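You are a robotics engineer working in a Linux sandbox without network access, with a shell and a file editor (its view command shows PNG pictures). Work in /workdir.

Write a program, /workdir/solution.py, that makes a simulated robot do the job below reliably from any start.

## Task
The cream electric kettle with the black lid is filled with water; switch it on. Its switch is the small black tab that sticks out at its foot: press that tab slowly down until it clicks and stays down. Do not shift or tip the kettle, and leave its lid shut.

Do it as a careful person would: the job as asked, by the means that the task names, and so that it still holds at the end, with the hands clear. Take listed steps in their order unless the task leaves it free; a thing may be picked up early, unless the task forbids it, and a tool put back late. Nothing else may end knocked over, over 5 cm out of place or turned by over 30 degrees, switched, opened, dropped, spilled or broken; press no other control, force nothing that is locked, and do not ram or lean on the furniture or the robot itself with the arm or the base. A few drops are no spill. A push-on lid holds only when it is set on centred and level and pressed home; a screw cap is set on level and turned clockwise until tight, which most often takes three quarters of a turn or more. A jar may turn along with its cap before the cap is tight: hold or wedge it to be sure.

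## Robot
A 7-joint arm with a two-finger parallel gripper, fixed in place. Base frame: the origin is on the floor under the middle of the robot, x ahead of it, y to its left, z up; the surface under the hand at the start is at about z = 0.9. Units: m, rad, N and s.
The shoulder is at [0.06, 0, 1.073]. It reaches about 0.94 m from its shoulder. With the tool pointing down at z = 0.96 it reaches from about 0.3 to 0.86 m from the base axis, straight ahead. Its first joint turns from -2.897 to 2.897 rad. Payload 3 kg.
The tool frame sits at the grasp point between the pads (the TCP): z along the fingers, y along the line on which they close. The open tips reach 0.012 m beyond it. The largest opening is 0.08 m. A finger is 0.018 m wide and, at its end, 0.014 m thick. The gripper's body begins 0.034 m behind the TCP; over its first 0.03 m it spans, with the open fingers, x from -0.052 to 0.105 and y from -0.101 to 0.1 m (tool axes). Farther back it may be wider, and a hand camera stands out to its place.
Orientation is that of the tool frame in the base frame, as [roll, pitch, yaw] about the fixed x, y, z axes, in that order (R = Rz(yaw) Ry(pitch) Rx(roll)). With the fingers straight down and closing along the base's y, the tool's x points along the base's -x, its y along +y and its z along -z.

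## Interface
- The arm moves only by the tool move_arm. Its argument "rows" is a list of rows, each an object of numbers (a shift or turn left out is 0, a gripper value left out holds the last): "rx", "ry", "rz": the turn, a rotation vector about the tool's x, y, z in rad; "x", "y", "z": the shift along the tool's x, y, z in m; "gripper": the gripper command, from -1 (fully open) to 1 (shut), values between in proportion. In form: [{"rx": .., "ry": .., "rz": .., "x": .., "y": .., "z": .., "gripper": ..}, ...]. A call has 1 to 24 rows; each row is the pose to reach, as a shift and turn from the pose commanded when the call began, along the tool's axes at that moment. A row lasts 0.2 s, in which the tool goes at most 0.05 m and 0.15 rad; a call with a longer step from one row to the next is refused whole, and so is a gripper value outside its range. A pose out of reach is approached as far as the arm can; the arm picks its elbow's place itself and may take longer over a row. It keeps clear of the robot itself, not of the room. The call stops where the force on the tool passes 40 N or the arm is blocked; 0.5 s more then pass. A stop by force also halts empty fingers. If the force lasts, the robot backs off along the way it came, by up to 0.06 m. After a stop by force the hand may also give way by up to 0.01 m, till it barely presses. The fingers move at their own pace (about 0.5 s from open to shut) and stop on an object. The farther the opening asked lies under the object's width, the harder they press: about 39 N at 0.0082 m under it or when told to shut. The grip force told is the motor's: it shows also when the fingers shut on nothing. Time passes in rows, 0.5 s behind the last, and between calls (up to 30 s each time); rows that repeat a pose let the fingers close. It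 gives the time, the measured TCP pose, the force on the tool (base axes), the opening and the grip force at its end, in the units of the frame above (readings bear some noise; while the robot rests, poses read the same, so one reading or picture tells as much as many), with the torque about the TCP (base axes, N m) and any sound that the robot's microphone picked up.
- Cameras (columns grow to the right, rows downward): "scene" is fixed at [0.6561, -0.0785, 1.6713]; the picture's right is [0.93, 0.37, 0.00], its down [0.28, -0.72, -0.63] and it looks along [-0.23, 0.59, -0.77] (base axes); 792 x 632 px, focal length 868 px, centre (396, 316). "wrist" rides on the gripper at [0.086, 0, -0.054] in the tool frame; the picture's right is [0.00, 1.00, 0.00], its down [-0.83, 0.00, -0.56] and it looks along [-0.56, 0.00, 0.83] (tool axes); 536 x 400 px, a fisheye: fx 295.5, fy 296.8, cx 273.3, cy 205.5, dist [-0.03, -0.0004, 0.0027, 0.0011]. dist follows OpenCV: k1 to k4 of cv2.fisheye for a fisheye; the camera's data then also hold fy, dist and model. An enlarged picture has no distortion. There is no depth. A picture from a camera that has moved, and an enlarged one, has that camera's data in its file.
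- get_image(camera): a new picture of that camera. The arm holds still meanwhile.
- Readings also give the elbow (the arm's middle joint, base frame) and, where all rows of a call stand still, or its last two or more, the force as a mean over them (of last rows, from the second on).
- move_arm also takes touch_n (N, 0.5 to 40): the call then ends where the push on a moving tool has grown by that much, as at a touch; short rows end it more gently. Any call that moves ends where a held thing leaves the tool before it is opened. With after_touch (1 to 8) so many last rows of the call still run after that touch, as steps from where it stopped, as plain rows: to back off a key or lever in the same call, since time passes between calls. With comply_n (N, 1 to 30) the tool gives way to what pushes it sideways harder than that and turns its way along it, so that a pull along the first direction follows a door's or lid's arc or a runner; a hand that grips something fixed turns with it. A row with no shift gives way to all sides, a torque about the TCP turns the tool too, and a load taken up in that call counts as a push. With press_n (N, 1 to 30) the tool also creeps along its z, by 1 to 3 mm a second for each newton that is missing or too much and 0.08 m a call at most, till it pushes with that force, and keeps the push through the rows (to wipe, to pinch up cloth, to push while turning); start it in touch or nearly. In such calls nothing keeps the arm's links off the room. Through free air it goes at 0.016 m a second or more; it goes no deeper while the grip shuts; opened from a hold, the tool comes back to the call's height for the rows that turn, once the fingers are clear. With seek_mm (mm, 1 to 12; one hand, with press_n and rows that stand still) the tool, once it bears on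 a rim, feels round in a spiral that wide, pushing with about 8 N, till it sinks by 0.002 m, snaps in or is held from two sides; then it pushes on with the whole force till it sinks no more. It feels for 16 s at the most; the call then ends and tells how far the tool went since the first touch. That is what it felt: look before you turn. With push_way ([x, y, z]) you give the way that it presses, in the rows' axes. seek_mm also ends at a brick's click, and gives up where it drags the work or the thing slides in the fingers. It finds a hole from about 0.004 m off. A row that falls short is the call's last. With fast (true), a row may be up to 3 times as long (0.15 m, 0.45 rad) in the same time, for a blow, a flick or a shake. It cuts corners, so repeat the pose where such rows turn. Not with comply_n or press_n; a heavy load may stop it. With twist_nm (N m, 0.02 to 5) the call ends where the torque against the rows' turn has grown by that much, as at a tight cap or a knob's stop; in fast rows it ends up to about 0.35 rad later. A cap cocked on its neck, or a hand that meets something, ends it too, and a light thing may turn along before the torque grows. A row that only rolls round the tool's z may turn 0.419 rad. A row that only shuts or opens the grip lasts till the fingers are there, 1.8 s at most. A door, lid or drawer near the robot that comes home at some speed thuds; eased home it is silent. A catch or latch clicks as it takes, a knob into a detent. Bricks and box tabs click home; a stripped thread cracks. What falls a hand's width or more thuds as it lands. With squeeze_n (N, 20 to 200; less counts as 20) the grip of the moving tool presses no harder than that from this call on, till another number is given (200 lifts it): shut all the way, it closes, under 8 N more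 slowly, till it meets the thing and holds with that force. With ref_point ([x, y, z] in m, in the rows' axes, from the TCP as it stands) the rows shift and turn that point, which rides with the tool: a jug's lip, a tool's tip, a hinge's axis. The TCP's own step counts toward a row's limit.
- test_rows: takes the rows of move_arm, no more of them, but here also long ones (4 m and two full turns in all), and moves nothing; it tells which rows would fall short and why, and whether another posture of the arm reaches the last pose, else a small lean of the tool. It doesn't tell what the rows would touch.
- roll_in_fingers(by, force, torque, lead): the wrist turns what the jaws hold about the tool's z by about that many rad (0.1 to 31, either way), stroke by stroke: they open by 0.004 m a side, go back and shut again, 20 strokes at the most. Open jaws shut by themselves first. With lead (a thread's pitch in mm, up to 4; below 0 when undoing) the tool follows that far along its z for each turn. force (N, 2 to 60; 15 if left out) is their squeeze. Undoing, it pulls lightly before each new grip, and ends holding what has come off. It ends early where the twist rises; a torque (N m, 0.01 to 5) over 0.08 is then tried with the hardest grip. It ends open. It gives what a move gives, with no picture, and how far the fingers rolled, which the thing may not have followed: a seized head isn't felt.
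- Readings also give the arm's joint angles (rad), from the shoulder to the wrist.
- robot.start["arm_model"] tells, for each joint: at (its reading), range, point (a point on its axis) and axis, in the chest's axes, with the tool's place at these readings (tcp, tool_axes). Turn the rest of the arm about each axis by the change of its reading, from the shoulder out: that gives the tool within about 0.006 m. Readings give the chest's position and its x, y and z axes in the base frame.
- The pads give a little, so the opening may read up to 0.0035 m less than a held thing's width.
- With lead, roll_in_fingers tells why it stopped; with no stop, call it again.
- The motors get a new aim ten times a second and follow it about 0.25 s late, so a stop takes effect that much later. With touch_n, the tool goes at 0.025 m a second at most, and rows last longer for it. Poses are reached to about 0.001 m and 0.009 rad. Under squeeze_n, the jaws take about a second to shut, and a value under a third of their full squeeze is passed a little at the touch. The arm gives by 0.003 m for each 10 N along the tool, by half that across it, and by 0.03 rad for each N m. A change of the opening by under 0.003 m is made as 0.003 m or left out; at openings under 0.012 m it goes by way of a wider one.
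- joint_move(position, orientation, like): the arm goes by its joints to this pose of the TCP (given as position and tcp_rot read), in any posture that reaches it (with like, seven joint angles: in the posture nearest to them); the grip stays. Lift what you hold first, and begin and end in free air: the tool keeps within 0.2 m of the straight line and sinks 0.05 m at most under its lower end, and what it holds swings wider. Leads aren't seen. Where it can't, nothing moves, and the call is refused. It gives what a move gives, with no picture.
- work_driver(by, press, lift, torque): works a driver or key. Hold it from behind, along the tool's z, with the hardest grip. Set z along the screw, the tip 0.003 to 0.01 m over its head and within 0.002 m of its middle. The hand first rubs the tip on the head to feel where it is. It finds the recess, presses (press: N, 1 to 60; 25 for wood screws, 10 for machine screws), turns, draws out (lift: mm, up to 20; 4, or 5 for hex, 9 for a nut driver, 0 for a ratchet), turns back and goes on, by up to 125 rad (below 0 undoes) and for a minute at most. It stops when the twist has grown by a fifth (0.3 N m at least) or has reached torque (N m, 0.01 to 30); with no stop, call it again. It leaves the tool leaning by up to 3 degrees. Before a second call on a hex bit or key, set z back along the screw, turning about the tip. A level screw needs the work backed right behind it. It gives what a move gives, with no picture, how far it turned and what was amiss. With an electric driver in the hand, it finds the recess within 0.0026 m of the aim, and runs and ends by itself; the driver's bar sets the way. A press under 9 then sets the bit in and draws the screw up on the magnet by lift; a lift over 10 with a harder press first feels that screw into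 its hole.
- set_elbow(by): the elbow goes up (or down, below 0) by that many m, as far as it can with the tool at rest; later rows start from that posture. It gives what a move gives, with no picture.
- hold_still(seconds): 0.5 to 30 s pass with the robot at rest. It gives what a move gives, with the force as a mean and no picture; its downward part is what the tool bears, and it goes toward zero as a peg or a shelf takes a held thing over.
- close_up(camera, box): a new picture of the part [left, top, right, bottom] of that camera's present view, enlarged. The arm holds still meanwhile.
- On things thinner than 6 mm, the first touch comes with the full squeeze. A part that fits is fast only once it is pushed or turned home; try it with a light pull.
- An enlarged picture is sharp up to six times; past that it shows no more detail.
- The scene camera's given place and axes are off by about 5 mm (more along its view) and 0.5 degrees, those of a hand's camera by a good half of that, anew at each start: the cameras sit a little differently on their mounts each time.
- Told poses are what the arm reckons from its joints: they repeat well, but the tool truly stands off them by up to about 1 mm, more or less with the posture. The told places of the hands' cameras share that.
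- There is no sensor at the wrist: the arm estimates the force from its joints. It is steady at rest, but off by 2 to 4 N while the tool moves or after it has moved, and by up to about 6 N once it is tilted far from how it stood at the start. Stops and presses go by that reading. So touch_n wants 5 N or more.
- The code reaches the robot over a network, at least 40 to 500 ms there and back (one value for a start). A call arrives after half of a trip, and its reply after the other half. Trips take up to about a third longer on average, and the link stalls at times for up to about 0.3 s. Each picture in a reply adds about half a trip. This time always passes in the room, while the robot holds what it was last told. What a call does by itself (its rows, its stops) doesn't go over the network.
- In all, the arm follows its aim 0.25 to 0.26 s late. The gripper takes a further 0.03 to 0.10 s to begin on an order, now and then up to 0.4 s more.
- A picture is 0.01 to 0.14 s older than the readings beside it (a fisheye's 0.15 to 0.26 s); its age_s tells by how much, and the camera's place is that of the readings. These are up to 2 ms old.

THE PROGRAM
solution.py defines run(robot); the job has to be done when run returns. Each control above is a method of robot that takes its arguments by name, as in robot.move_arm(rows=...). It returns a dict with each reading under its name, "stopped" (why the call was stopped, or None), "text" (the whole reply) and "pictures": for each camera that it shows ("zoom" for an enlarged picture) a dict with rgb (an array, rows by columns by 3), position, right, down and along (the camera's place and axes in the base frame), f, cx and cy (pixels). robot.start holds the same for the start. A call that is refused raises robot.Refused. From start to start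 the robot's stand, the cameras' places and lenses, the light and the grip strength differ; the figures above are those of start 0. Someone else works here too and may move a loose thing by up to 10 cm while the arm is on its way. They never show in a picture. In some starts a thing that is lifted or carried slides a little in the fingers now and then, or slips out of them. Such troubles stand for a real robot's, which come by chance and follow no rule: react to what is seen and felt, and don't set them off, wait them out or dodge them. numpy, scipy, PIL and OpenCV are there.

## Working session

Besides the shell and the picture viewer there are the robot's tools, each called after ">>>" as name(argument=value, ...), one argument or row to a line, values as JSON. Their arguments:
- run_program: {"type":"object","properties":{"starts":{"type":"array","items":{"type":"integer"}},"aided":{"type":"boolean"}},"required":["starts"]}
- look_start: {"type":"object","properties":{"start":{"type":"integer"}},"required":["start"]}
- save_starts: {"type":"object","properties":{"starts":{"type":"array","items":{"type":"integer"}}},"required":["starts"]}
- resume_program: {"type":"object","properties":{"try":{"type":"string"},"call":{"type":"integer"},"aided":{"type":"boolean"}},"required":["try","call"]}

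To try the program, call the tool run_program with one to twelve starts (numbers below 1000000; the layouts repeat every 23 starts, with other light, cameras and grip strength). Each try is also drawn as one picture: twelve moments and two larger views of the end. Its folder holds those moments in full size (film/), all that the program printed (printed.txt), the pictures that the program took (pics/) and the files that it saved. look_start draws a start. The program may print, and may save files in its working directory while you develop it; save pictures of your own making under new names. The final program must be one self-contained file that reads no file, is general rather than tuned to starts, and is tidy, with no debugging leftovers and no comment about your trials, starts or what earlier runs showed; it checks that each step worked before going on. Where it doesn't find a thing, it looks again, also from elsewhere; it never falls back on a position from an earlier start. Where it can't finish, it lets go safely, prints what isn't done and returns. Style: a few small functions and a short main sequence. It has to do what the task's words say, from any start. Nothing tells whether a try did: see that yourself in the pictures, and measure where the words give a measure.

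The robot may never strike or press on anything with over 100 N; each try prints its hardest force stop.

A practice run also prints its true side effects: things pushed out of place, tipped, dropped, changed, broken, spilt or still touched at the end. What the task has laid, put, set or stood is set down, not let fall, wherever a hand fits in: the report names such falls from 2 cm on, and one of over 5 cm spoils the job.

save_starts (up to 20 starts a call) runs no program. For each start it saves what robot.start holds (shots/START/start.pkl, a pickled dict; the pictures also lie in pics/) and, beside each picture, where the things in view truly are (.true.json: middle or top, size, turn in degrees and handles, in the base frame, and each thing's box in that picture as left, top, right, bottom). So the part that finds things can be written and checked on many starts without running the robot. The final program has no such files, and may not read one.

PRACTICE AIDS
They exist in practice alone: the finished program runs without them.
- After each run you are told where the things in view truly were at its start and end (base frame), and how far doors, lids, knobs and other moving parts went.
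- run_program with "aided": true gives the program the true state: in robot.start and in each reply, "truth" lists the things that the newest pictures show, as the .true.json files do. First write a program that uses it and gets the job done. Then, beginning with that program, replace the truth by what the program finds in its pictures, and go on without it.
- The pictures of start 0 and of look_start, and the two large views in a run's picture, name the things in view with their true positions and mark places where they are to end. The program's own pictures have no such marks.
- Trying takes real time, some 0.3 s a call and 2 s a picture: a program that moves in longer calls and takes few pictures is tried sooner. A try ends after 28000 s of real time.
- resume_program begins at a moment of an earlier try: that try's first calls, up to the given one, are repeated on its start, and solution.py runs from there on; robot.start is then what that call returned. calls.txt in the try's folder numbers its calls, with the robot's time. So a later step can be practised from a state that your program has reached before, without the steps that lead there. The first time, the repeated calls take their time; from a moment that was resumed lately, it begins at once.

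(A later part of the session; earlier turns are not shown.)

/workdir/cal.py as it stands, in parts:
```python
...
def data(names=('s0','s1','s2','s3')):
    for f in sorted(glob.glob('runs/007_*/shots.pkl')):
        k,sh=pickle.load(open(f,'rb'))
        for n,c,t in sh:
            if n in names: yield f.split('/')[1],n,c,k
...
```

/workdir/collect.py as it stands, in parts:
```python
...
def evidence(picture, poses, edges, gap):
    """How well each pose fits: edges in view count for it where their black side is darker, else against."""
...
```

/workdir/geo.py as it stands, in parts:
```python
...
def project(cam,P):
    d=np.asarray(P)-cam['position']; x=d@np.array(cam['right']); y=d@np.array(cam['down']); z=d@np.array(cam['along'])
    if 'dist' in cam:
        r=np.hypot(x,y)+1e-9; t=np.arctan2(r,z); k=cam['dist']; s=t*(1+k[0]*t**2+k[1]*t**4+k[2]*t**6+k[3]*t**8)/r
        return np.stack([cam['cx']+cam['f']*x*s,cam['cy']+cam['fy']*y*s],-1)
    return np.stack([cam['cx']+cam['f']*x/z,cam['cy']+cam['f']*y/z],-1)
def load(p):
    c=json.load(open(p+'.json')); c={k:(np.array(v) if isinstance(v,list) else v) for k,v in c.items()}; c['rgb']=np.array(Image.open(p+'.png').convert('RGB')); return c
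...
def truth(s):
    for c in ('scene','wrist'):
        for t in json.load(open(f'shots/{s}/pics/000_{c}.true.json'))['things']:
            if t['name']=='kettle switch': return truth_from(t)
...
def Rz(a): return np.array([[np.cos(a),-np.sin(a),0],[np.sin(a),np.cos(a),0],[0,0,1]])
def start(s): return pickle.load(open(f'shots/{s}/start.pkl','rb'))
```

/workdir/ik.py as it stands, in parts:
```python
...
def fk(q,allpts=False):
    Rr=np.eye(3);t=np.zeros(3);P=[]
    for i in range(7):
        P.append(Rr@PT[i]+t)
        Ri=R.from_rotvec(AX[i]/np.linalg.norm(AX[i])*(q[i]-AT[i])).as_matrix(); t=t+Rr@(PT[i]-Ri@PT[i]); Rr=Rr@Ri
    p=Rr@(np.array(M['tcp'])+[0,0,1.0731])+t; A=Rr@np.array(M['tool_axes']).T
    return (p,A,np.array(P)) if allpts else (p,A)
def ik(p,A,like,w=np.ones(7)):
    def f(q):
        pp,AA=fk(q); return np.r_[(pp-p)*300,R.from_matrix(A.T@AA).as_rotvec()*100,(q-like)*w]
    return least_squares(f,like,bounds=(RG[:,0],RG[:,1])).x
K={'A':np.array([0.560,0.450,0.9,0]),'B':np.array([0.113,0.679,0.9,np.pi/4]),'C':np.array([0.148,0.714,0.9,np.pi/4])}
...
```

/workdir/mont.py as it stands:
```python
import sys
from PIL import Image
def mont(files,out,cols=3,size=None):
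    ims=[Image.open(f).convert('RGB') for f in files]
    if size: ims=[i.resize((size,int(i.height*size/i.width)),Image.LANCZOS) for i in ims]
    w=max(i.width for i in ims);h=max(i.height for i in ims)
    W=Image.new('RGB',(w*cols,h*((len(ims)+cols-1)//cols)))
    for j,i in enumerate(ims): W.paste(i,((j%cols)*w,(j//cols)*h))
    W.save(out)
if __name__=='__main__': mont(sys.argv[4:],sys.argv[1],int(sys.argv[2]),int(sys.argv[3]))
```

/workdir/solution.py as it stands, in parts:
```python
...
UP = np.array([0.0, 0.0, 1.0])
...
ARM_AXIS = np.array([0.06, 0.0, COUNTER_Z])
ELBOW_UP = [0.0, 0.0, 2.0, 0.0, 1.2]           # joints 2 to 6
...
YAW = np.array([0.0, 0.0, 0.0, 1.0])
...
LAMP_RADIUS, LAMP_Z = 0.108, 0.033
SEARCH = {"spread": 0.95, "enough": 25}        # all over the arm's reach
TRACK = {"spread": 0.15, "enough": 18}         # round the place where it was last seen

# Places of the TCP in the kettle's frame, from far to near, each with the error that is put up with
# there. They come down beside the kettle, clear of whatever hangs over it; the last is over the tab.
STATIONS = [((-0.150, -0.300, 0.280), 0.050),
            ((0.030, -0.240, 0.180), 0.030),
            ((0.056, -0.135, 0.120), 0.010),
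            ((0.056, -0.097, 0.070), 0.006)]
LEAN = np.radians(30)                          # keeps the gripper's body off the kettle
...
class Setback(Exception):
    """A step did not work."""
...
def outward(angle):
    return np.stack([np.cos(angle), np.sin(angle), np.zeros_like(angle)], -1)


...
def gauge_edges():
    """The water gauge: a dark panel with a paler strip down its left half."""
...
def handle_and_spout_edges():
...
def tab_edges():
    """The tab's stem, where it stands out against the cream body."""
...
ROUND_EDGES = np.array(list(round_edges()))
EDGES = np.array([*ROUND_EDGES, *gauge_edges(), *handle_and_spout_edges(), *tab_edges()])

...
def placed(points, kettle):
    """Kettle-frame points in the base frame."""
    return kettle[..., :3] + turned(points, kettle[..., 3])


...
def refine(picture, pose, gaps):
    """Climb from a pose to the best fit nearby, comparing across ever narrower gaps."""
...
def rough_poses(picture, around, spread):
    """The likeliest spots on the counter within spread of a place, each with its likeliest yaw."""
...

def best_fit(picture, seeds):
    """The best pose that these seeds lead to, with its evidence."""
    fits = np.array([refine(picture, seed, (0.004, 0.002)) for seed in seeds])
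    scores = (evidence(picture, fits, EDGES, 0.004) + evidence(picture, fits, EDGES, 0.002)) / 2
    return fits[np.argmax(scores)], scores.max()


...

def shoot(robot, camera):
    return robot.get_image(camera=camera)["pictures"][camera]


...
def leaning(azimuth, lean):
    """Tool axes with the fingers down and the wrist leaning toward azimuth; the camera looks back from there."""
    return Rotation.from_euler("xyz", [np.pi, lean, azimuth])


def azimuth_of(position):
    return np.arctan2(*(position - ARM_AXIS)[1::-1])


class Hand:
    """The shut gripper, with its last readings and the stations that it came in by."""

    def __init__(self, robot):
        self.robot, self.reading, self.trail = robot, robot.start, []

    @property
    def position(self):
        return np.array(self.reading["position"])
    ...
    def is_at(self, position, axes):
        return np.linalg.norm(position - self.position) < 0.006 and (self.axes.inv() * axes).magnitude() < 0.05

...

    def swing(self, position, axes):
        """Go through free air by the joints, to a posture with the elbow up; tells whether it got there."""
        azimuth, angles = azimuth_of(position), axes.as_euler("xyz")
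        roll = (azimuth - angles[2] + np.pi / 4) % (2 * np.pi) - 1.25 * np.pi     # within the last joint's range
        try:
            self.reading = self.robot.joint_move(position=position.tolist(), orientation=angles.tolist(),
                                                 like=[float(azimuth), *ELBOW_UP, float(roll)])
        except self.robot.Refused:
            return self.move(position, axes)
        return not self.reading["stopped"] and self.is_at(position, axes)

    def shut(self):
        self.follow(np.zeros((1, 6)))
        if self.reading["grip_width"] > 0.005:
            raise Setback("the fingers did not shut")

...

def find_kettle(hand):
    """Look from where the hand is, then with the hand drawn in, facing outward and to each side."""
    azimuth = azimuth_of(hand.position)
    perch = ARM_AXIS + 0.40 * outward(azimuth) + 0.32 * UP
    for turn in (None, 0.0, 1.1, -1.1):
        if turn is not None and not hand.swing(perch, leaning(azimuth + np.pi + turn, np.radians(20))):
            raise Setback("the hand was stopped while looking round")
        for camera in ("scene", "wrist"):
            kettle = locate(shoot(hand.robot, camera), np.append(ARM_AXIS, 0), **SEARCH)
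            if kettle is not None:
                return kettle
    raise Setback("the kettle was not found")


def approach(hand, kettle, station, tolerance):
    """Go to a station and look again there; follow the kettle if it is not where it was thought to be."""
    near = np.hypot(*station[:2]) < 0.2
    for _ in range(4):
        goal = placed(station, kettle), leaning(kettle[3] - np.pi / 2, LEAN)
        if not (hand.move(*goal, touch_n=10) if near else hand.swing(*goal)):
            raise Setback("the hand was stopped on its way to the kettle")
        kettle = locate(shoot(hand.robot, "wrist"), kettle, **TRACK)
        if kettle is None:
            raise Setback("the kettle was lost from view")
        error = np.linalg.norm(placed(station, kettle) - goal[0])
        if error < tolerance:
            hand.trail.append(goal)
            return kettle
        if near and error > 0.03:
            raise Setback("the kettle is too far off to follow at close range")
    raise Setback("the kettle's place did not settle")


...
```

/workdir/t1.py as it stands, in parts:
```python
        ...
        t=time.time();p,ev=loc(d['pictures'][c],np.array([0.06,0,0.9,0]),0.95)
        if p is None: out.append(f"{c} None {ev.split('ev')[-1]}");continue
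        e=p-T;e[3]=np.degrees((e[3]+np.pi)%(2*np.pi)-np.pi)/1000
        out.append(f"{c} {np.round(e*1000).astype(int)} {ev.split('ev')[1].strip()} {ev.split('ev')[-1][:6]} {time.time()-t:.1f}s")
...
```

```bash
cd /workdir && cp solution.py main_v4.py && python -c "
from geo import *
d=start(109);print(d['position'],d['joint angles'])" && cat >> solution.py <<'E'


def run(robot):
    hand = Hand(robot); hand.shut()
    kettle = find_kettle(hand); print(kettle)
    position, axes = placed(STATIONS[0][0], kettle), leaning(kettle[3] - np.pi / 2, LEAN)
    azimuth, angles = azimuth_of(position), axes.as_euler("xyz")
    roll = (azimuth - angles[2] + np.pi / 4) % (2 * np.pi) - 1.25 * np.pi
    print(hand.reading["joint angles"], position, angles, azimuth, roll)
    try:
        r = robot.joint_move(position=position.tolist(), orientation=angles.tolist(), like=[float(azimuth), *ELBOW_UP, float(roll)]); print(r["text"])
    except robot.Refused as e:
        print("REFUSED", e)
E
```

```text
[-0.1562, 0.3796, 1.193] [0.925, -0.702, 0.867, 2.133, 0.517, 1.518, 1.627]
```

>>> run_program(
  starts=[109],
  aided=true,
)

```text
start 109: the program ran to its end; ended at 4 s after 3 calls; force stops 0; side effects: none; picture: runs/014_start109/film.png
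truly, at the start (base frame, m): kettle switch middle [0.256, 0.685, 0.938], turned to -0.0 degrees (shut 0.0, open 14.0); spoon middle [-0.054, 0.662, 0.992], turned -45.0 degrees; utensil crock middle [-0.06, 0.668, 0.965], turned -45.0 degrees
truly, at the end (base frame, m): kettle switch middle [0.256, 0.685, 0.938], turned to -0.0 degrees (shut 0.0, open 14.0); spoon middle [-0.054, 0.662, 0.992], turned -45.0 degrees; utensil crock middle [-0.06, 0.668, 0.965], turned -45.0 degrees
truly, parts that move: kettle switch turns from 0 (shut) to 14 (open) degrees: -0 at the start, -0 to -0 on the way, -0 at the end
[0.157      0.717      0.90533333 0.77266463]
[0.925, -0.702, 0.867, 2.133, 0.517, 1.518, 1.627] [0.25900574 0.39747719 1.18533333] [ 3.14159265  0.52359878 -0.7981317 ] 1.1066111748178884 -1.2368497779741725
REFUSED it found no way there; nothing moved
```

```bash
cd /workdir && cp main_v4.py solution.py && cat > ik4.py <<'E'
from ik import *
def like(p,A):
    az=S.azimuth_of(p); yaw=np.arctan2(A[1,0],A[0,0]); return np.array([az,0,0,2,0,1.2,(az-yaw+np.pi/4)%(2*np.pi)-1.25*np.pi])
d=start(109);q0=np.array(d['joint angles']);k=K['C']
A=S.leaning(k[3]-np.pi/2,S.LEAN).as_matrix();p=S.placed(S.STATIONS[0][0],k);q=ik(p,A,like(p,A));print(q)
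for t in np.linspace(0,1,11):
    pp,AA,P=fk(q0+t*(q-q0),True);print(pp,'elbow',P[3],'z',AA[:,2])
print(d['text'][:600]); print(d['pictures']['scene']['position'])
E
python ik4.py; python mont.py pics/m.png 2 800 shots/109/pics/000_scene.png shots/109/pics/000_wrist.png
```

```text
[ 1.16 -0.45 -0.21  2.31  0.46  1.2  -1.54]
[-0.16  0.38  1.19] elbow [-0.09 -0.09  1.35] z [-0. -0. -1.]
[-0.12  0.39  1.21] elbow [-0.07 -0.09  1.36] z [-0.06  0.04 -1.  ]
[-0.08  0.4   1.22] elbow [-0.06 -0.09  1.36] z [-0.12  0.08 -0.99]
[-0.04  0.41  1.23] elbow [-0.05 -0.08  1.37] z [-0.17  0.11 -0.98]
[0.   0.42 1.24] elbow [-0.03 -0.08  1.38] z [-0.22  0.15 -0.96]
[0.05 0.42 1.24] elbow [-0.02 -0.08  1.38] z [-0.26  0.19 -0.95]
[0.09 0.42 1.23] elbow [-0.   -0.08  1.38] z [-0.29  0.22 -0.93]
[0.13 0.42 1.22] elbow [ 0.01 -0.07  1.39] z [-0.31  0.26 -0.91]
[0.17 0.42 1.21] elbow [ 0.02 -0.07  1.39] z [-0.33  0.29 -0.9 ]
[0.22 0.41 1.2 ] elbow [ 0.04 -0.07  1.39] z [-0.35  0.32 -0.88]
[0.25 0.4  1.18] elbow [ 0.05 -0.07  1.39] z [-0.35  0.35 -0.87]
clock: 0.0
position: [-0.1562, 0.3796, 1.193]
tcp_rot: [-3.141, 0.0, -3.141]
ft_force: [0.0, 0.0, 0.0]
ft_torque: [0.0, 0.0, 0.0]
grip_width: 0.08
finger_force: 0.0
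joint angles: [0.925, -0.702, 0.867, 2.133, 0.517, 1.518, 1.627]
elbow: [-0.0879, -0.0918, 1.3489]
chest position: [-0.0002, -0.0001, 1.0729]
chest axes: [[1.0, 0.0, 0.0], [0.0, 1.0, 0.0], [0.0, 0.0, 1.0]]
[0.49 0.26 1.73]
```

View /workdir/pics/m.png

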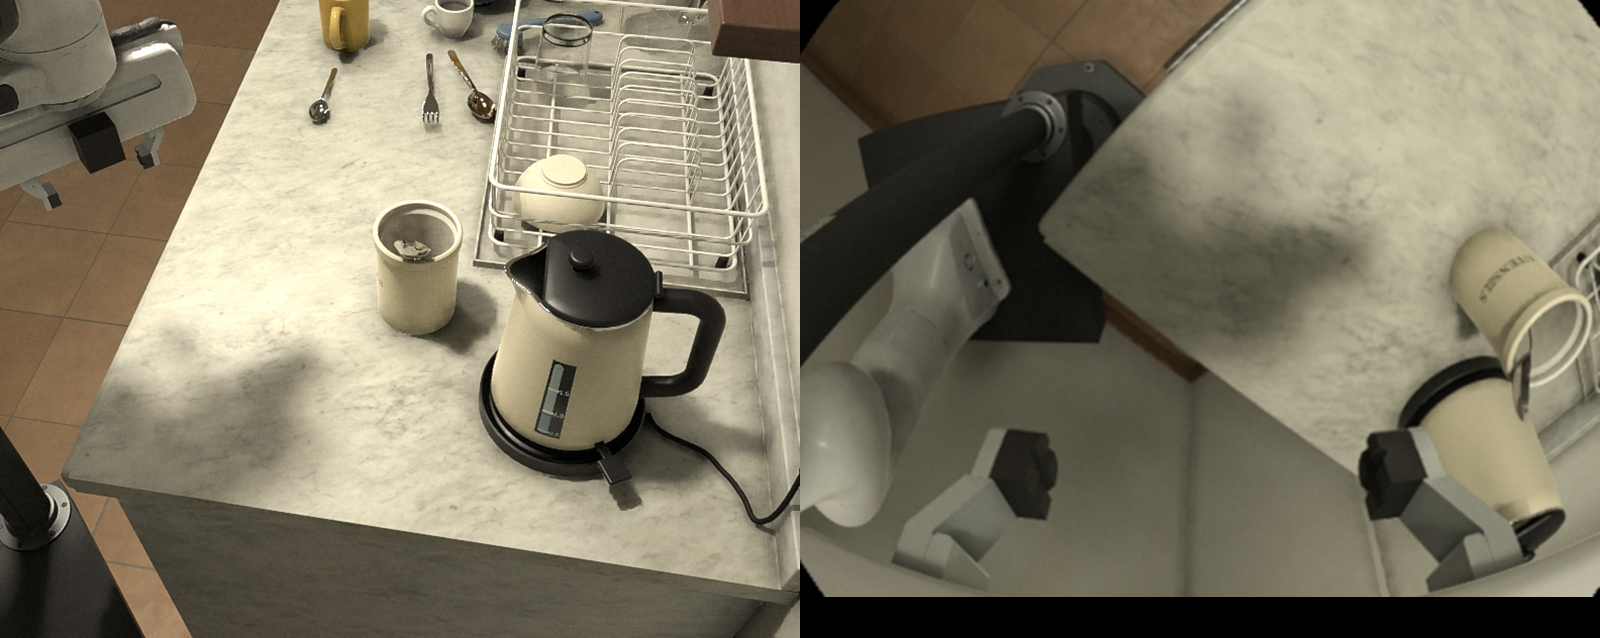

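```bash
cd /workdir && cat > pole.py <<'E'
from geo import *
from scipy.optimize import least_squares
np.set_printoptions(precision=3,suppress=True)
d=start(109);sc,wr=d['pictures']['scene'],d['pictures']['wrist']
obs=[(sc,np.array([30,512])*792/800),(wr,np.array([238,125])*536/800)]
r=least_squares(lambda P:np.concatenate([project(c,P)-u for c,u in obs]),[0,0.2,0.8]);print(r.x,r.fun)
im=cv2.resize(wr['rgb'],None,fx=2,fy=2)
for z in np.arange(0,0.9,0.05):
    u=project(wr,r.x+[0,0,z])*2; cv2.circle(im,tuple(int(v) for v in u),4,(255,0,0),-1); cv2.putText(im,'%.2f'%(r.x[2]+z),tuple(int(v) for v in u),0,.4,(255,255,0))
    u=project(wr,np.array([0.06,0,0.74+z]))*2; cv2.circle(im,tuple(int(v) for v in u),4,(0,255,0),-1)
Image.fromarray(im).save('pics/pole.png')
for s in range(0,40,3): print(s,start(s)['pictures']['scene']['position'])
E
python pole.py
```

```text
[-0.162  0.176  0.747] [ 0.456  0.003 -0.726 -0.179]
0 [ 0.656 -0.079  1.671]
3 [ 0.337 -0.106  1.651]
6 [0.033 0.58  1.492]
9 [0.567 0.293 1.611]
12 [0.452 0.146 1.617]
15 [0.455 0.136 1.606]
18 [-0.284  0.299  1.486]
21 [-0.144  0.376  1.669]
24 [0.445 0.202 1.673]
27 [-0.179  0.439  1.692]
30 [-0.194  0.445  1.685]
33 [0.529 0.277 1.68 ]
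36 [-0.149  0.534  1.716]
39 [-0.659  0.23   1.632]
```

View /workdir/pics/pole.png

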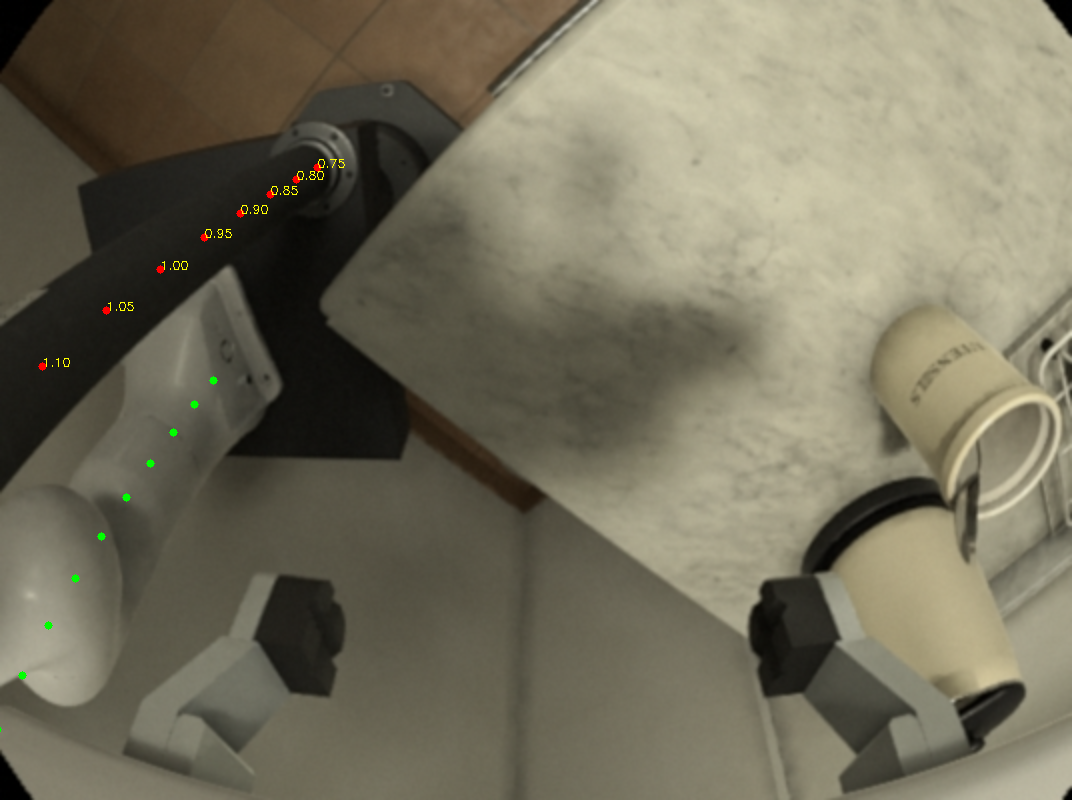

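```bash
cd /workdir && python - <<'E'
s=open('solution.py').read()
def sub(a,b,new):
    global s
    i=s.index(a); j=s.index(b,i) if b else len(s)
    s=s[:i]+new+s[j:]
def rep(a,b):
    global s
    assert s.count(a)==1,a
    s=s.replace(a,b)
rep('''    def swing(self, position, axes):
        """Go through free air by the joints, to a posture with the elbow up; tells whether it got there."""''','''    def move_joints(self, position, axes):
        """Go by the joints to a posture with the elbow up, or else straight; tells whether it got there."""''')
rep('''    def shut(self):''','''    def swing(self, position, axes):
        """Cross free air and turn only on arrival: a hand that turns on its way sweeps more room."""
        return all(self.is_at(position, goal) or self.move_joints(position, goal) for goal in (self.axes, axes))

    def shut(self):''')
rep('''            raise Setback("the hand was stopped while looking round")
''','''            continue
''')
rep('"the hand was stopped on its way to the kettle"','"the hand did not get to the kettle"')
open('solution.py','w').write(s)
E
python -c "import solution"
```

```text
(no output)
```

>>> save_starts(
  starts=[200,201,202,203,204,205,206,207,208,209,210,211,212,213,214,215,216,217,218,219],
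)

```text
shots/200: start.pkl, pics/000_scene.true.json, pics/000_wrist.true.json
shots/201: start.pkl, pics/000_scene.true.json, pics/000_wrist.true.json
shots/202: start.pkl, pics/000_scene.true.json, pics/000_wrist.true.json
shots/203: start.pkl, pics/000_scene.true.json, pics/000_wrist.true.json
shots/204: start.pkl, pics/000_scene.true.json, pics/000_wrist.true.json
shots/205: start.pkl, pics/000_scene.true.json, pics/000_wrist.true.json
shots/206: start.pkl, pics/000_scene.true.json, pics/000_wrist.true.json
shots/207: start.pkl, pics/000_scene.true.json, pics/000_wrist.true.json
shots/208: start.pkl, pics/000_scene.true.json, pics/000_wrist.true.json
shots/209: start.pkl, pics/000_scene.true.json, pics/000_wrist.true.json
shots/210: start.pkl, pics/000_scene.true.json, pics/000_wrist.true.json
shots/211: start.pkl, pics/000_scene.true.json, pics/000_wrist.true.json
shots/212: start.pkl, pics/000_scene.true.json, pics/000_wrist.true.json
shots/213: start.pkl, pics/000_scene.true.json, pics/000_wrist.true.json
shots/214: start.pkl, pics/000_scene.true.json, pics/000_wrist.true.json
shots/215: start.pkl, pics/000_scene.true.json, pics/000_wrist.true.json
shots/216: start.pkl, pics/000_scene.true.json, pics/000_wrist.true.json
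shots/217: start.pkl, pics/000_scene.true.json, pics/000_wrist.true.json
shots/218: start.pkl, pics/000_scene.true.json, pics/000_wrist.true.json
shots/219: start.pkl, pics/000_scene.true.json, pics/000_wrist.true.json
```

>>> save_starts(
  starts=[220,221,222,223,224,225,226,227,228,229,230,231,232,233,234,235,236,237,238,239],
)

```text
shots/220: start.pkl, pics/000_scene.true.json, pics/000_wrist.true.json
shots/221: start.pkl, pics/000_scene.true.json, pics/000_wrist.true.json
shots/222: start.pkl, pics/000_scene.true.json, pics/000_wrist.true.json
shots/223: start.pkl, pics/000_scene.true.json, pics/000_wrist.true.json
shots/224: start.pkl, pics/000_scene.true.json, pics/000_wrist.true.json
shots/225: start.pkl, pics/000_scene.true.json, pics/000_wrist.true.json
shots/226: start.pkl, pics/000_scene.true.json, pics/000_wrist.true.json
shots/227: start.pkl, pics/000_scene.true.json, pics/000_wrist.true.json
shots/228: start.pkl, pics/000_scene.true.json, pics/000_wrist.true.json
shots/229: start.pkl, pics/000_scene.true.json, pics/000_wrist.true.json
shots/230: start.pkl, pics/000_scene.true.json, pics/000_wrist.true.json
shots/231: start.pkl, pics/000_scene.true.json, pics/000_wrist.true.json
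shots/232: start.pkl, pics/000_scene.true.json, pics/000_wrist.true.json
shots/233: start.pkl, pics/000_scene.true.json, pics/000_wrist.true.json
shots/234: start.pkl, pics/000_scene.true.json, pics/000_wrist.true.json
shots/235: start.pkl, pics/000_scene.true.json, pics/000_wrist.true.json
shots/236: start.pkl, pics/000_scene.true.json, pics/000_wrist.true.json
shots/237: start.pkl, pics/000_scene.true.json, pics/000_wrist.true.json
shots/238: start.pkl, pics/000_scene.true.json, pics/000_wrist.true.json
shots/239: start.pkl, pics/000_scene.true.json, pics/000_wrist.true.json
```

>>> save_starts(
  starts=[240,241,242,243,244,245,246,247,248,249,250,251,252,253,254,255,256,257,258,259],
)

```text
shots/240: start.pkl, pics/000_scene.true.json, pics/000_wrist.true.json
shots/241: start.pkl, pics/000_scene.true.json, pics/000_wrist.true.json
shots/242: start.pkl, pics/000_scene.true.json, pics/000_wrist.true.json
shots/243: start.pkl, pics/000_scene.true.json, pics/000_wrist.true.json
shots/244: start.pkl, pics/000_scene.true.json, pics/000_wrist.true.json
shots/245: start.pkl, pics/000_scene.true.json, pics/000_wrist.true.json
shots/246: start.pkl, pics/000_scene.true.json, pics/000_wrist.true.json
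shots/247: start.pkl, pics/000_scene.true.json, pics/000_wrist.true.json
shots/248: start.pkl, pics/000_scene.true.json, pics/000_wrist.true.json
shots/249: start.pkl, pics/000_scene.true.json, pics/000_wrist.true.json
shots/250: start.pkl, pics/000_scene.true.json, pics/000_wrist.true.json
shots/251: start.pkl, pics/000_scene.true.json, pics/000_wrist.true.json
shots/252: start.pkl, pics/000_scene.true.json, pics/000_wrist.true.json
shots/253: start.pkl, pics/000_scene.true.json, pics/000_wrist.true.json
shots/254: start.pkl, pics/000_scene.true.json, pics/000_wrist.true.json
shots/255: start.pkl, pics/000_scene.true.json, pics/000_wrist.true.json
shots/256: start.pkl, pics/000_scene.true.json, pics/000_wrist.true.json
shots/257: start.pkl, pics/000_scene.true.json, pics/000_wrist.true.json
shots/258: start.pkl, pics/000_scene.true.json, pics/000_wrist.true.json
shots/259: start.pkl, pics/000_scene.true.json, pics/000_wrist.true.json
```

>>> save_starts(
  starts=[260,261,262,263,264,265,266,267,268,269,270,271,272,273,274,275,276,277,278,279],
)

```text
shots/260: start.pkl, pics/000_scene.true.json, pics/000_wrist.true.json
shots/261: start.pkl, pics/000_scene.true.json, pics/000_wrist.true.json
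shots/262: start.pkl, pics/000_scene.true.json, pics/000_wrist.true.json
shots/263: start.pkl, pics/000_scene.true.json, pics/000_wrist.true.json
shots/264: start.pkl, pics/000_scene.true.json, pics/000_wrist.true.json
shots/265: start.pkl, pics/000_scene.true.json, pics/000_wrist.true.json
shots/266: start.pkl, pics/000_scene.true.json, pics/000_wrist.true.json
shots/267: start.pkl, pics/000_scene.true.json, pics/000_wrist.true.json
shots/268: start.pkl, pics/000_scene.true.json, pics/000_wrist.true.json
shots/269: start.pkl, pics/000_scene.true.json, pics/000_wrist.true.json
shots/270: start.pkl, pics/000_scene.true.json, pics/000_wrist.true.json
shots/271: start.pkl, pics/000_scene.true.json, pics/000_wrist.true.json
shots/272: start.pkl, pics/000_scene.true.json, pics/000_wrist.true.json
shots/273: start.pkl, pics/000_scene.true.json, pics/000_wrist.true.json
shots/274: start.pkl, pics/000_scene.true.json, pics/000_wrist.true.json
shots/275: start.pkl, pics/000_scene.true.json, pics/000_wrist.true.json
shots/276: start.pkl, pics/000_scene.true.json, pics/000_wrist.true.json
shots/277: start.pkl, pics/000_scene.true.json, pics/000_wrist.true.json
shots/278: start.pkl, pics/000_scene.true.json, pics/000_wrist.true.json
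shots/279: start.pkl, pics/000_scene.true.json, pics/000_wrist.true.json
```

>>> save_starts(
  starts=[280,281,282,283,284,285,286,287,288,289,290,291,292,293,294,295,296,297,298,299],
)

```text
shots/280: start.pkl, pics/000_scene.true.json, pics/000_wrist.true.json
shots/281: start.pkl, pics/000_scene.true.json, pics/000_wrist.true.json
shots/282: start.pkl, pics/000_scene.true.json, pics/000_wrist.true.json
shots/283: start.pkl, pics/000_scene.true.json, pics/000_wrist.true.json
shots/284: start.pkl, pics/000_scene.true.json, pics/000_wrist.true.json
shots/285: start.pkl, pics/000_scene.true.json, pics/000_wrist.true.json
shots/286: start.pkl, pics/000_scene.true.json, pics/000_wrist.true.json
shots/287: start.pkl, pics/000_scene.true.json, pics/000_wrist.true.json
shots/288: start.pkl, pics/000_scene.true.json, pics/000_wrist.true.json
shots/289: start.pkl, pics/000_scene.true.json, pics/000_wrist.true.json
shots/290: start.pkl, pics/000_scene.true.json, pics/000_wrist.true.json
shots/291: start.pkl, pics/000_scene.true.json, pics/000_wrist.true.json
shots/292: start.pkl, pics/000_scene.true.json, pics/000_wrist.true.json
shots/293: start.pkl, pics/000_scene.true.json, pics/000_wrist.true.json
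shots/294: start.pkl, pics/000_scene.true.json, pics/000_wrist.true.json
shots/295: start.pkl, pics/000_scene.true.json, pics/000_wrist.true.json
shots/296: start.pkl, pics/000_scene.true.json, pics/000_wrist.true.json
shots/297: start.pkl, pics/000_scene.true.json, pics/000_wrist.true.json
shots/298: start.pkl, pics/000_scene.true.json, pics/000_wrist.true.json
shots/299: start.pkl, pics/000_scene.true.json, pics/000_wrist.true.json
```

```bash
cd /workdir && cat > t6.py <<'E'
import sys,pickle
from cal import *
from ik import *
def like(p,A):
    az=S.azimuth_of(p); yaw=np.arctan2(A[1,0],A[0,0]); return np.array([az,0,0,2,0,1.2,(az-yaw+np.pi/4)%(2*np.pi)-1.25*np.pi])
def shelfd(P,k):
    Q=(P-k[:3])@Rz(k[3]); d=np.stack([np.maximum(0.016-Q[:,0],0),np.maximum(-0.11-Q[:,1],0),np.maximum(np.maximum(0.52-Q[:,2],Q[:,2]-0.54),0)],1); return np.linalg.norm(d,axis=1).min()
def pts(q):
    p,A,P=fk(q,True); return np.array([p-A[:,2]*t for t in np.linspace(0,0.26,10)]+[P[4]])
def score(c):
    g=np.array([0.06,0,0.9,0]); p,_=S.best_fit(c,[g,*S.rough_poses(c,g,0.95)]); return S.best_fit(c,p+np.outer(np.radians([-10,-5,0,5,10]),S.YAW))
out=[]
for s in range(int(sys.argv[1]),int(sys.argv[2])):
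    d=start(s);k=truth(s);p0=np.array(d['position']);q0=np.array(d['joint angles'])
    if k is None: print(s,'no truth'); k=K['C']
    A=R.from_euler('xyz',d['tcp_rot']).as_matrix();p=S.placed(S.STATIONS[0][0],k);q=ik(p,A,like(p,A))
    ds=[shelfd(pts(q0+t*(q-q0)),k) for t in np.linspace(0,1,15)]
    row=dict(s=s,k=k,p0=p0,az=np.degrees(S.azimuth_of(p0)),r=np.hypot(*(p0-S.ARM_AXIS)[:2]),post=np.hypot(p0[0]+.162,p0[1]-.176),shelf0=ds[0],shelf=min(ds))
    for c in ('scene','wrist'):
        pp,sc=score(d['pictures'][c]); row[c]=(sc,np.linalg.norm(pp[:2]-k[:2]),np.degrees((pp[3]-k[3]+np.pi)%(2*np.pi)-np.pi))
    out.append(row)
pickle.dump(out,open(f'pics/t6_{sys.argv[1]}.pkl','wb'))
E
(python t6.py 200 250 & python t6.py 250 300; wait); cat > t7.py <<'E'
import pickle,numpy as np
np.set_printoptions(precision=3,suppress=True,linewidth=200)
O=pickle.load(open('pics/t6_200.pkl','rb'))+pickle.load(open('pics/t6_250.pkl','rb'))
print('layouts',np.unique(np.round([o['k'] for o in O],2),axis=0,return_counts=True))
f=lambda o:f"{o['s']} p0={o['p0']} az={o['az']:.0f} r={o['r']:.2f} post={o['post']:.2f} shelf={o['shelf0']:.2f}->{o['shelf']:.2f} scene={o['scene'][0]:.0f} wrist={o['wrist'][0]:.0f}"
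for key,sg,n in (('post',1,7),('shelf',1,6),('az',-1,4),('az',1,3),('r',-1,4),('r',1,3)):
    print('--',key,sg); [print(f(o)) for o in sorted(O,key=lambda o:sg*o[key])[:n]]
print('-- shelf closing');[print(f(o)) for o in sorted([o for o in O if o['shelf0']-o['shelf']>0.02],key=lambda o:o['shelf'])[:4]]
for c in ('scene','wrist'):
    print(c,'accepted',sum(o[c][0]>25 for o in O),'bad accepted',[(o['s'],np.round(o[c],3),round(o['scene'][0])) for o in O if o[c][0]>25 and (o[c][1]>0.025 or abs(o[c][2])>8)])
    print('  wrong, top scores',sorted([(round(o[c][0]),o['s'],round(o[c][1],2),round(o[c][2])) for o in O if (o[c][1]>0.025 or abs(o[c][2])>8)])[::-1][:6])
print('fallback',[(o['s'],round(o['az']-np.degrees(o['k'][3]))) for o in O if o['scene'][0]<=25 and o['wrist'][0]<=25])
E
python t7.py
```

```text
layouts (array([[0.11, 0.68, 0.9 , 0.79],
       [0.15, 0.71, 0.9 , 0.79],
       [0.56, 0.45, 0.9 , 0.  ]]), array([28, 59, 13]))
-- post 1
214 p0=[-0.098  0.366  1.173] az=113 r=0.40 post=0.20 shelf=0.39->0.25 scene=37 wrist=16
202 p0=[-0.053  0.413  1.209] az=105 r=0.43 post=0.26 shelf=0.37->0.24 scene=68 wrist=29
231 p0=[-0.149  0.439  1.195] az=115 r=0.49 post=0.26 shelf=0.37->0.21 scene=71 wrist=20
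261 p0=[-0.065  0.428  1.254] az=106 r=0.45 post=0.27 shelf=0.37->0.23 scene=72 wrist=32
295 p0=[0.033 0.372 1.199] az=94 r=0.37 post=0.28 shelf=0.34->0.25 scene=77 wrist=30
229 p0=[0.023 0.384 1.194] az=96 r=0.39 post=0.28 shelf=0.34->0.25 scene=77 wrist=27
247 p0=[-0.15   0.461  1.212] az=115 r=0.51 post=0.29 shelf=0.41->0.22 scene=76 wrist=15
-- shelf 1
211 p0=[0.207 0.52  1.218] az=74 r=0.54 post=0.50 shelf=0.09->0.09 scene=28 wrist=16
289 p0=[0.177 0.506 1.198] az=77 r=0.52 post=0.47 shelf=0.11->0.11 scene=51 wrist=27
299 p0=[0.492 0.26  1.204] az=31 r=0.50 post=0.66 shelf=0.12->0.12 scene=23 wrist=46
225 p0=[0.182 0.529 1.251] az=77 r=0.54 post=0.49 shelf=0.13->0.13 scene=70 wrist=32
259 p0=[0.459 0.257 1.206] az=33 r=0.47 post=0.63 shelf=0.14->0.14 scene=27 wrist=40
290 p0=[0.164 0.523 1.232] az=79 r=0.53 post=0.48 shelf=0.14->0.14 scene=72 wrist=31
-- az -1
241 p0=[-0.168  0.463  1.268] az=116 r=0.52 post=0.29 shelf=0.37->0.20 scene=68 wrist=17
231 p0=[-0.149  0.439  1.195] az=115 r=0.49 post=0.26 shelf=0.37->0.21 scene=71 wrist=20
247 p0=[-0.15   0.461  1.212] az=115 r=0.51 post=0.29 shelf=0.41->0.22 scene=76 wrist=15
214 p0=[-0.098  0.366  1.173] az=113 r=0.40 post=0.20 shelf=0.39->0.25 scene=37 wrist=16
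-- az 1
279 p0=[0.461 0.039 1.301] az=6 r=0.40 post=0.64 shelf=0.32->0.25 scene=28 wrist=61
230 p0=[0.407 0.125 1.256] az=20 r=0.37 post=0.57 shelf=0.27->0.25 scene=31 wrist=62
256 p0=[0.458 0.159 1.298] az=22 r=0.43 post=0.62 shelf=0.21->0.21 scene=24 wrist=70
-- r -1
272 p0=[-0.135  0.543  1.288] az=110 r=0.58 post=0.37 shelf=0.34->0.18 scene=72 wrist=19
215 p0=[-0.114  0.548  1.29 ] az=108 r=0.57 post=0.37 shelf=0.32->0.18 scene=68 wrist=19
243 p0=[-0.104  0.55   1.303] az=107 r=0.57 post=0.38 shelf=0.26->0.16 scene=74 wrist=24
274 p0=[-0.087  0.553  1.295] az=105 r=0.57 post=0.38 shelf=0.30->0.18 scene=71 wrist=27
-- r 1
270 p0=[0.339 0.173 1.228] az=32 r=0.33 post=0.50 shelf=0.48->0.25 scene=25 wrist=4
212 p0=[0.253 0.292 1.216] az=57 r=0.35 post=0.43 shelf=0.36->0.25 scene=12 wrist=21
216 p0=[0.355 0.187 1.228] az=32 r=0.35 post=0.52 shelf=0.45->0.25 scene=12 wrist=4
-- shelf closing
287 p0=[-0.077  0.555  1.291] az=104 r=0.57 post=0.39 shelf=0.24->0.16 scene=66 wrist=22
243 p0=[-0.104  0.55   1.303] az=107 r=0.57 post=0.38 shelf=0.26->0.16 scene=74 wrist=24
274 p0=[-0.087  0.553  1.295] az=105 r=0.57 post=0.38 shelf=0.30->0.18 scene=71 wrist=27
215 p0=[-0.114  0.548  1.29 ] az=108 r=0.57 post=0.37 shelf=0.32->0.18 scene=68 wrist=19
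scene accepted 82 bad accepted []
  wrong, top scores [(23, 299, np.float64(0.0), 140), (23, 298, np.float64(0.0), 119), (20, 258, np.float64(0.01), 121), (16, 294, np.float64(0.02), -151), (16, 288, np.float64(0.01), -151), (15, 283, np.float64(0.02), 139)]
wrist accepted 52 bad accepted [(203, array([26.28 ,  0.013, -8.291]), 26), (206, array([27.959,  0.005, 21.625]), 73), (229, array([27.193,  0.003, 45.375]), 77), (236, array([ 30.107,   0.004, 141.333]), 71), (253, array([35.671,  0.001, 30.167]), 71), (261, array([32.351,  0.008, 17.334]), 72), (282, array([28.427,  0.005, 21.083]), 71), (295, array([ 30.083,   0.002, 169.584]), 77), (296, array([ 25.119,   0.002, 170.083]), 31)]
  wrong, top scores [(36, 253, np.float64(0.0), 30), (32, 261, np.float64(0.01), 17), (30, 295, np.float64(0.0), 170), (30, 236, np.float64(0.0), 141), (28, 282, np.float64(0.01), 21), (28, 206, np.float64(0.0), 22)]
fallback [(212, 12), (216, -13), (239, -2), (246, -4), (254, 1), (260, 14), (270, -13), (275, 13), (278, -19), (288, 4), (294, -1)]
```

```bash
cd /workdir && cat > t8.py <<'E'
import sys,pickle
from cal import *
def fit(c,g,spread):
    p,_=S.best_fit(c,[g,*S.rough_poses(c,g,spread)]); return S.best_fit(c,p+np.outer(np.radians([-10,-5,0,5,10]),S.YAW))
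def row(name,c,k,g,spread):
    p,sc=fit(c,g,spread); n=len(S.ROUND_EDGES)
    nr=np.mean([S.evidence(c,p[None],S.EDGES[n:],gap)[0] for gap in (0.004,0.002)])
    return (name,sc,nr,np.linalg.norm(p[:2]-k[:2]),np.degrees((p[3]-k[3]+np.pi)%(2*np.pi)-np.pi))
G=np.array([0.06,0,0.9,0]);half=int(sys.argv[1]);out=[]
for s in [*range(40),*range(200,300)][half::2]:
    for c in ('scene','wrist'): out.append(row((c,s),start(s)['pictures'][c],truth(s),G,0.95))
if half: out+=[row((n,f),c,k,k,0.15) for f,n,c,k in data()]
pickle.dump(out,open(f'pics/t8_{half}.pkl','wb'))
E
(python t8.py 0 & python t8.py 1; wait); python - <<'E'
import pickle,numpy as np
O=pickle.load(open('/workdir/pics/t8_0.pkl','rb'))+pickle.load(open('/workdir/pics/t8_1.pkl','rb'))
for c in ('scene','wrist','s0','s1','s2','s3'):
    o=[x for x in O if x[0][0]==c]; good=[x for x in o if x[3]<0.025 and abs(x[4])<8]; bad=[x for x in o if x not in good]
    print(c,'good nr',np.sort([round(x[2]) for x in good]).tolist())
    print('   bad (nr,all,yaw)',sorted([(round(x[2]),round(x[1]),round(x[4])) for x in bad])[::-1][:10])
E
```

```text
scene good nr [-2, -1, 1, 2, 3, 3, 3, 3, 3, 3, 3, 3, 3, 3, 4, 4, 4, 4, 4, 4, 4, 4, 4, 4, 5, 5, 5, 5, 5, 5, 5, 5, 6, 6, 6, 6, 6, 6, 6, 6, 7, 7, 7, 7, 7, 7, 8, 8, 8, 9, 9, 9, 9, 10, 11, 11, 28, 30, 34, 34, 36, 36, 36, 36, 36, 37, 38, 39, 39, 39, 39, 39, 39, 39, 39, 40, 40, 40, 40, 40, 40, 40, 40, 40, 40, 40, 40, 40, 41, 41, 41, 41, 41, 41, 41, 41, 41, 41, 41, 42, 42, 42, 42, 42, 42, 42, 42, 42, 42, 42, 43, 43, 43, 43, 43, 43, 43, 44, 44, 44, 44, 45, 45, 45, 45, 46, 47, 47, 49]
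   bad (nr,all,yaw) [(2, 20, 121), (2, 16, -151), (1, 23, 119), (1, 15, -157), (0, 10, -155), (-1, 23, 140), (-4, 14, 180), (-6, 14, -149), (-7, 16, -151), (-7, 15, 139)]
wrist good nr [-2, -2, 0, 0, 0, 1, 1, 1, 1, 1, 2, 2, 2, 2, 2, 2, 2, 3, 3, 3, 3, 3, 4, 4, 4, 4, 5, 5, 6, 6, 6, 6, 6, 6, 6, 7, 8, 8, 9, 9, 9, 9, 10, 11, 11, 11, 11, 12, 13, 13, 13, 14, 14, 15, 15, 15, 15, 16, 16, 16, 17, 17, 17, 17, 18, 18, 19, 20, 21, 22, 22, 22, 31, 35, 39, 39, 41, 42]
   bad (nr,all,yaw) [(19, 26, -11), (18, 24, -12), (17, 26, -8), (16, 24, -10), (11, 20, -10), (10, 13, 27), (7, 9, -35), (7, 7, -60), (7, 6, -12), (6, 8, -36)]
s0 good nr [44, 45, 45, 45, 45, 45, 46, 46, 46, 47, 47]
   bad (nr,all,yaw) []
s1 good nr [27, 29, 31, 33, 34, 34, 35, 35, 36, 37, 37]
   bad (nr,all,yaw) []
s2 good nr [34, 34, 34, 35, 35, 35, 36, 36, 36, 37, 38]
   bad (nr,all,yaw) []
s3 good nr [17, 17, 18, 18, 19, 20, 20, 20, 20, 22, 23]
   bad (nr,all,yaw) []
```

```bash
cd /workdir && python - <<'E'
import pickle,numpy as np
from geo import *
O=pickle.load(open('/workdir/pics/t8_0.pkl','rb'))+pickle.load(open('/workdir/pics/t8_1.pkl','rb'))
D={x[0]:x for x in O}
rows=[]
for s in [*range(40),*range(200,300)]:
    if D['scene',s][2]<=15:
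        d=start(s);k=truth(s);p=np.array(d['position']);az=np.degrees(np.arctan2(p[1],p[0]-.06)-k[3])
        rows.append((round(az),s,'ABC'[0 if k[0]>.4 else 1 if k[0]<.13 else 2],round(D['scene',s][1]),round(D['wrist',s][2]),round(D['wrist',s][4])))
print('(az, start, layout, scene all, wrist nr, wrist yaw err)');print(sorted(rows))
E
```

```text
(az, start, layout, scene all, wrist nr, wrist yaw err)
[(-19, 278, 'C', 15, 4, 135), (-17, 25, 'C', 23, 0, -58), (-17, 32, 'B', 27, 4, 135), (-15, 234, 'B', 33, 0, -12), (-15, 293, 'C', 37, 0, -25), (-13, 216, 'B', 12, 1, -12), (-13, 270, 'C', 25, 0, -12), (-13, 273, 'C', 37, 4, 140), (-12, 23, 'A', 41, 17, -1), (-11, 4, 'B', 34, 3, 134), (-11, 34, 'B', 25, 0, -9), (-11, 217, 'C', 27, 0, -54), (-6, 36, 'B', 17, 0, -10), (-6, 249, 'C', 34, 2, -102), (-5, 263, 'C', 40, 7, -35), (-4, 246, 'C', 22, 0, -104), (-3, 17, 'C', 19, 0, -29), (-2, 239, 'B', 21, 6, -36), (-2, 271, 'C', 42, 2, -127), (-1, 277, 'B', 40, 11, -1), (-1, 294, 'C', 16, 7, -12), (1, 30, 'B', 29, 10, 27), (1, 254, 'B', 22, 7, -60), (1, 280, 'B', 29, 3, -84), (1, 286, 'C', 32, 6, -78), (4, 288, 'C', 16, 4, -2), (5, 208, 'B', 10, 17, -5), (6, 237, 'B', 29, 5, -82), (6, 279, 'A', 28, 41, -1), (7, 27, 'B', 32, 7, -2), (7, 200, 'C', 34, 14, -7), (7, 218, 'B', 41, 11, -10), (8, 6, 'A', 14, 39, -1), (9, 258, 'C', 20, 14, -2), (12, 212, 'C', 12, 3, -161), (13, 275, 'C', 24, 1, -95), (13, 297, 'C', 31, 31, 0), (14, 203, 'C', 26, 17, -8), (14, 260, 'B', 10, 16, -2), (15, 14, 'C', 33, 19, -11), (15, 266, 'B', 36, 11, -2), (16, 21, 'C', 37, 15, -7), (16, 244, 'C', 28, 20, -1), (17, 13, 'B', 14, 18, -12), (18, 38, 'B', 26, 22, -1), (18, 298, 'C', 23, 21, -1), (20, 35, 'C', 36, 15, -2), (20, 201, 'C', 37, 16, -10), (20, 230, 'A', 31, 39, 0), (20, 255, 'C', 23, 16, -4), (21, 268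, 'B', 32, 17, -3), (21, 283, 'B', 15, 22, 0), (22, 18, 'C', 27, 22, -1), (22, 256, 'A', 24, 42, -1), (23, 39, 'C', 32, 15, -6), (26, 242, 'C', 26, 17, -3), (27, 213, 'A', 27, 35, -1), (29, 204, 'C', 33, 10, -7), (29, 211, 'B', 28, 2, 41), (29, 267, 'C', 33, 13, -6), (30, 285, 'B', 26, 12, -1), (31, 299, 'A', 23, 19, 0), (33, 259, 'A', 27, 18, -3), (38, 245, 'B', 31, 8, -1), (40, 210, 'A', 28, 13, -3), (46, 296, 'C', 31, 0, 170), (68, 214, 'B', 37, -4, 150)]
```

```bash
cd /workdir && python - <<'E'
import pickle,numpy as np
O=pickle.load(open('/workdir/pics/t8_0.pkl','rb'))+pickle.load(open('/workdir/pics/t8_1.pkl','rb'))
print('wrong place totals',sorted([(round(x[1]),x[0],round(x[3],2)) for x in O if x[3]>0.05])[::-1][:8])
D={x[0]:x for x in O}
print('lowest best totals',sorted([(round(max(D['scene',s][1],D['wrist',s][1])),s) for s in [*range(40),*range(200,300)]])[:8])
s=open('solution.py').read()
def sub(a,b,new):
    global s
    i=s.index(a); j=s.index(b,i) if b else len(s)
    s=s[:i]+new+s[j:]
def rep(a,b):
    global s
    assert s.count(a)==1,a
    s=s.replace(a,b)
sub('SEARCH = {','\n# Places','''SEARCH_SPREAD, TRACK_SPREAD = 0.95, 0.15       # the arm's reach; how far the kettle may have been moved
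GLIMPSED, FOUND, TRACKED = 12, 15, 9           # the support that a fit needs to count as such
''')
rep('''EDGES = np.array([*ROUND_EDGES, *gauge_edges(), *handle_and_spout_edges(), *tab_edges()])''',
'''YAW_EDGES = np.array([*gauge_edges(), *handle_and_spout_edges(), *tab_edges()])
EDGES = np.concatenate([ROUND_EDGES, YAW_EDGES])''')
sub('def best_fit','def shoot','''def support(picture, pose, edges):
    """The evidence for one pose, from sharp edges only."""
    return np.mean([evidence(picture, pose[None], edges, gap) for gap in (0.004, 0.002)])


def best_fit(picture, seeds):
    fits = [refine(picture, seed, (0.004, 0.002)) for seed in seeds]
    return max(fits, key=lambda fit: support(picture, fit, EDGES))


def locate(picture, guess, spread):
    """The kettle pose within spread of a guess that fits the picture best."""
    pose = best_fit(picture, [guess, *rough_poses(picture, guess, spread)])
    pose = best_fit(picture, pose + np.outer(np.radians([-10, -5, 0, 5, 10]), YAW))
    return refine(picture, pose, (0.001,))


''')
sub('def azimuth_of','class Hand','''def azimuth_of(position, centre=ARM_AXIS):
    return np.arctan2(position[1] - centre[1], position[0] - centre[0])


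''')
sub('def find_kettle','def approach','''def find_kettle(hand):
    """Look from where the hand is; until the kettle's yaw is clear, look again at its likeliest place."""
    spot, best = ARM_AXIS + 0.7 * outward(azimuth_of(hand.position)), GLIMPSED
    for aside in (None, -0.3, 0.3, -0.7, 0.7):
        if aside is not None:
            lookout = ARM_AXIS + 0.38 * outward(azimuth_of(spot) + aside) + 0.3 * UP
            if not hand.swing(lookout, leaning(azimuth_of(lookout, spot), LEAN)):
                continue
        for camera in ("scene", "wrist"):
            picture = shoot(hand.robot, camera)
            kettle = locate(picture, np.append(ARM_AXIS, 0), SEARCH_SPREAD)
            if support(picture, kettle, YAW_EDGES) > FOUND:
                return kettle
            if support(picture, kettle, EDGES) > best:
                spot, best = kettle[:3], support(picture, kettle, EDGES)
    raise Setback("the kettle was not found")


''')
rep('''        kettle = locate(shoot(hand.robot, "wrist"), kettle, **TRACK)
        if kettle is None:
''','''        picture = shoot(hand.robot, "wrist")
        kettle = locate(picture, kettle, TRACK_SPREAD)
        if support(picture, kettle, YAW_EDGES) < TRACKED:
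''')
open('solution.py','w').write(s)
E
cat > t9.py <<'E'
import sys
from cal import *
from ik import K
R={}
for d in sorted(glob.glob(sys.argv[1])):
    sc=load(d+'/pics/000_scene')
    for f in sorted(glob.glob(d+'/pics/*_wrist.png'))[1:]:
        c=load(f[:-4]); z=c['position'][2]
        if z>1.15: continue
        k=max(K.values(),key=lambda k:S.support(c,S.refine(c,k,(0.004,0.002)),S.EDGES)); p=S.locate(c,k,0.15)
        R.setdefault(0 if z>1.05 else 1 if z>1.0 else 2,[]).append(round(S.support(c,p,S.YAW_EDGES)))
for k,v in R.items(): print(k,sorted(v))
E
python t9.py 'runs/01[0-3]_start*'
```

```text
wrong place totals [(10, ('wrist', 237), np.float64(0.17)), (8, ('wrist', 32), np.float64(0.51)), (7, ('wrist', 286), np.float64(0.14)), (7, ('wrist', 254), np.float64(0.08)), (7, ('wrist', 4), np.float64(0.48)), (6, ('wrist', 294), np.float64(0.1)), (6, ('wrist', 278), np.float64(0.54)), (5, ('wrist', 273), np.float64(0.52))]
lowest best totals [(12, 216), (15, 278), (16, 294), (17, 36), (18, 288), (19, 17), (20, 260), (21, 212)]
0 [27, 28, 30, 30, 30, 30, 31, 31, 31, 31, 31, 32, 32, 32, 33, 33, 33, 33, 33, 33, 33, 33, 33, 33, 34, 34, 34, 34, 34, 35, 35, 35, 35, 35, 35, 36, 36, 36, 36, 36, 37, 38, 38, 38, 39, 39]
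1 [30, 31, 34, 34, 34, 34, 34, 35, 35, 36, 36, 36, 36, 37, 37, 37, 37, 37, 38, 38, 38, 38, 38]
2 [16, 17, 17, 19, 20, 21, 21, 21, 21, 23, 23, 23, 23, 24, 24, 24, 24, 24, 25, 25, 25]
```

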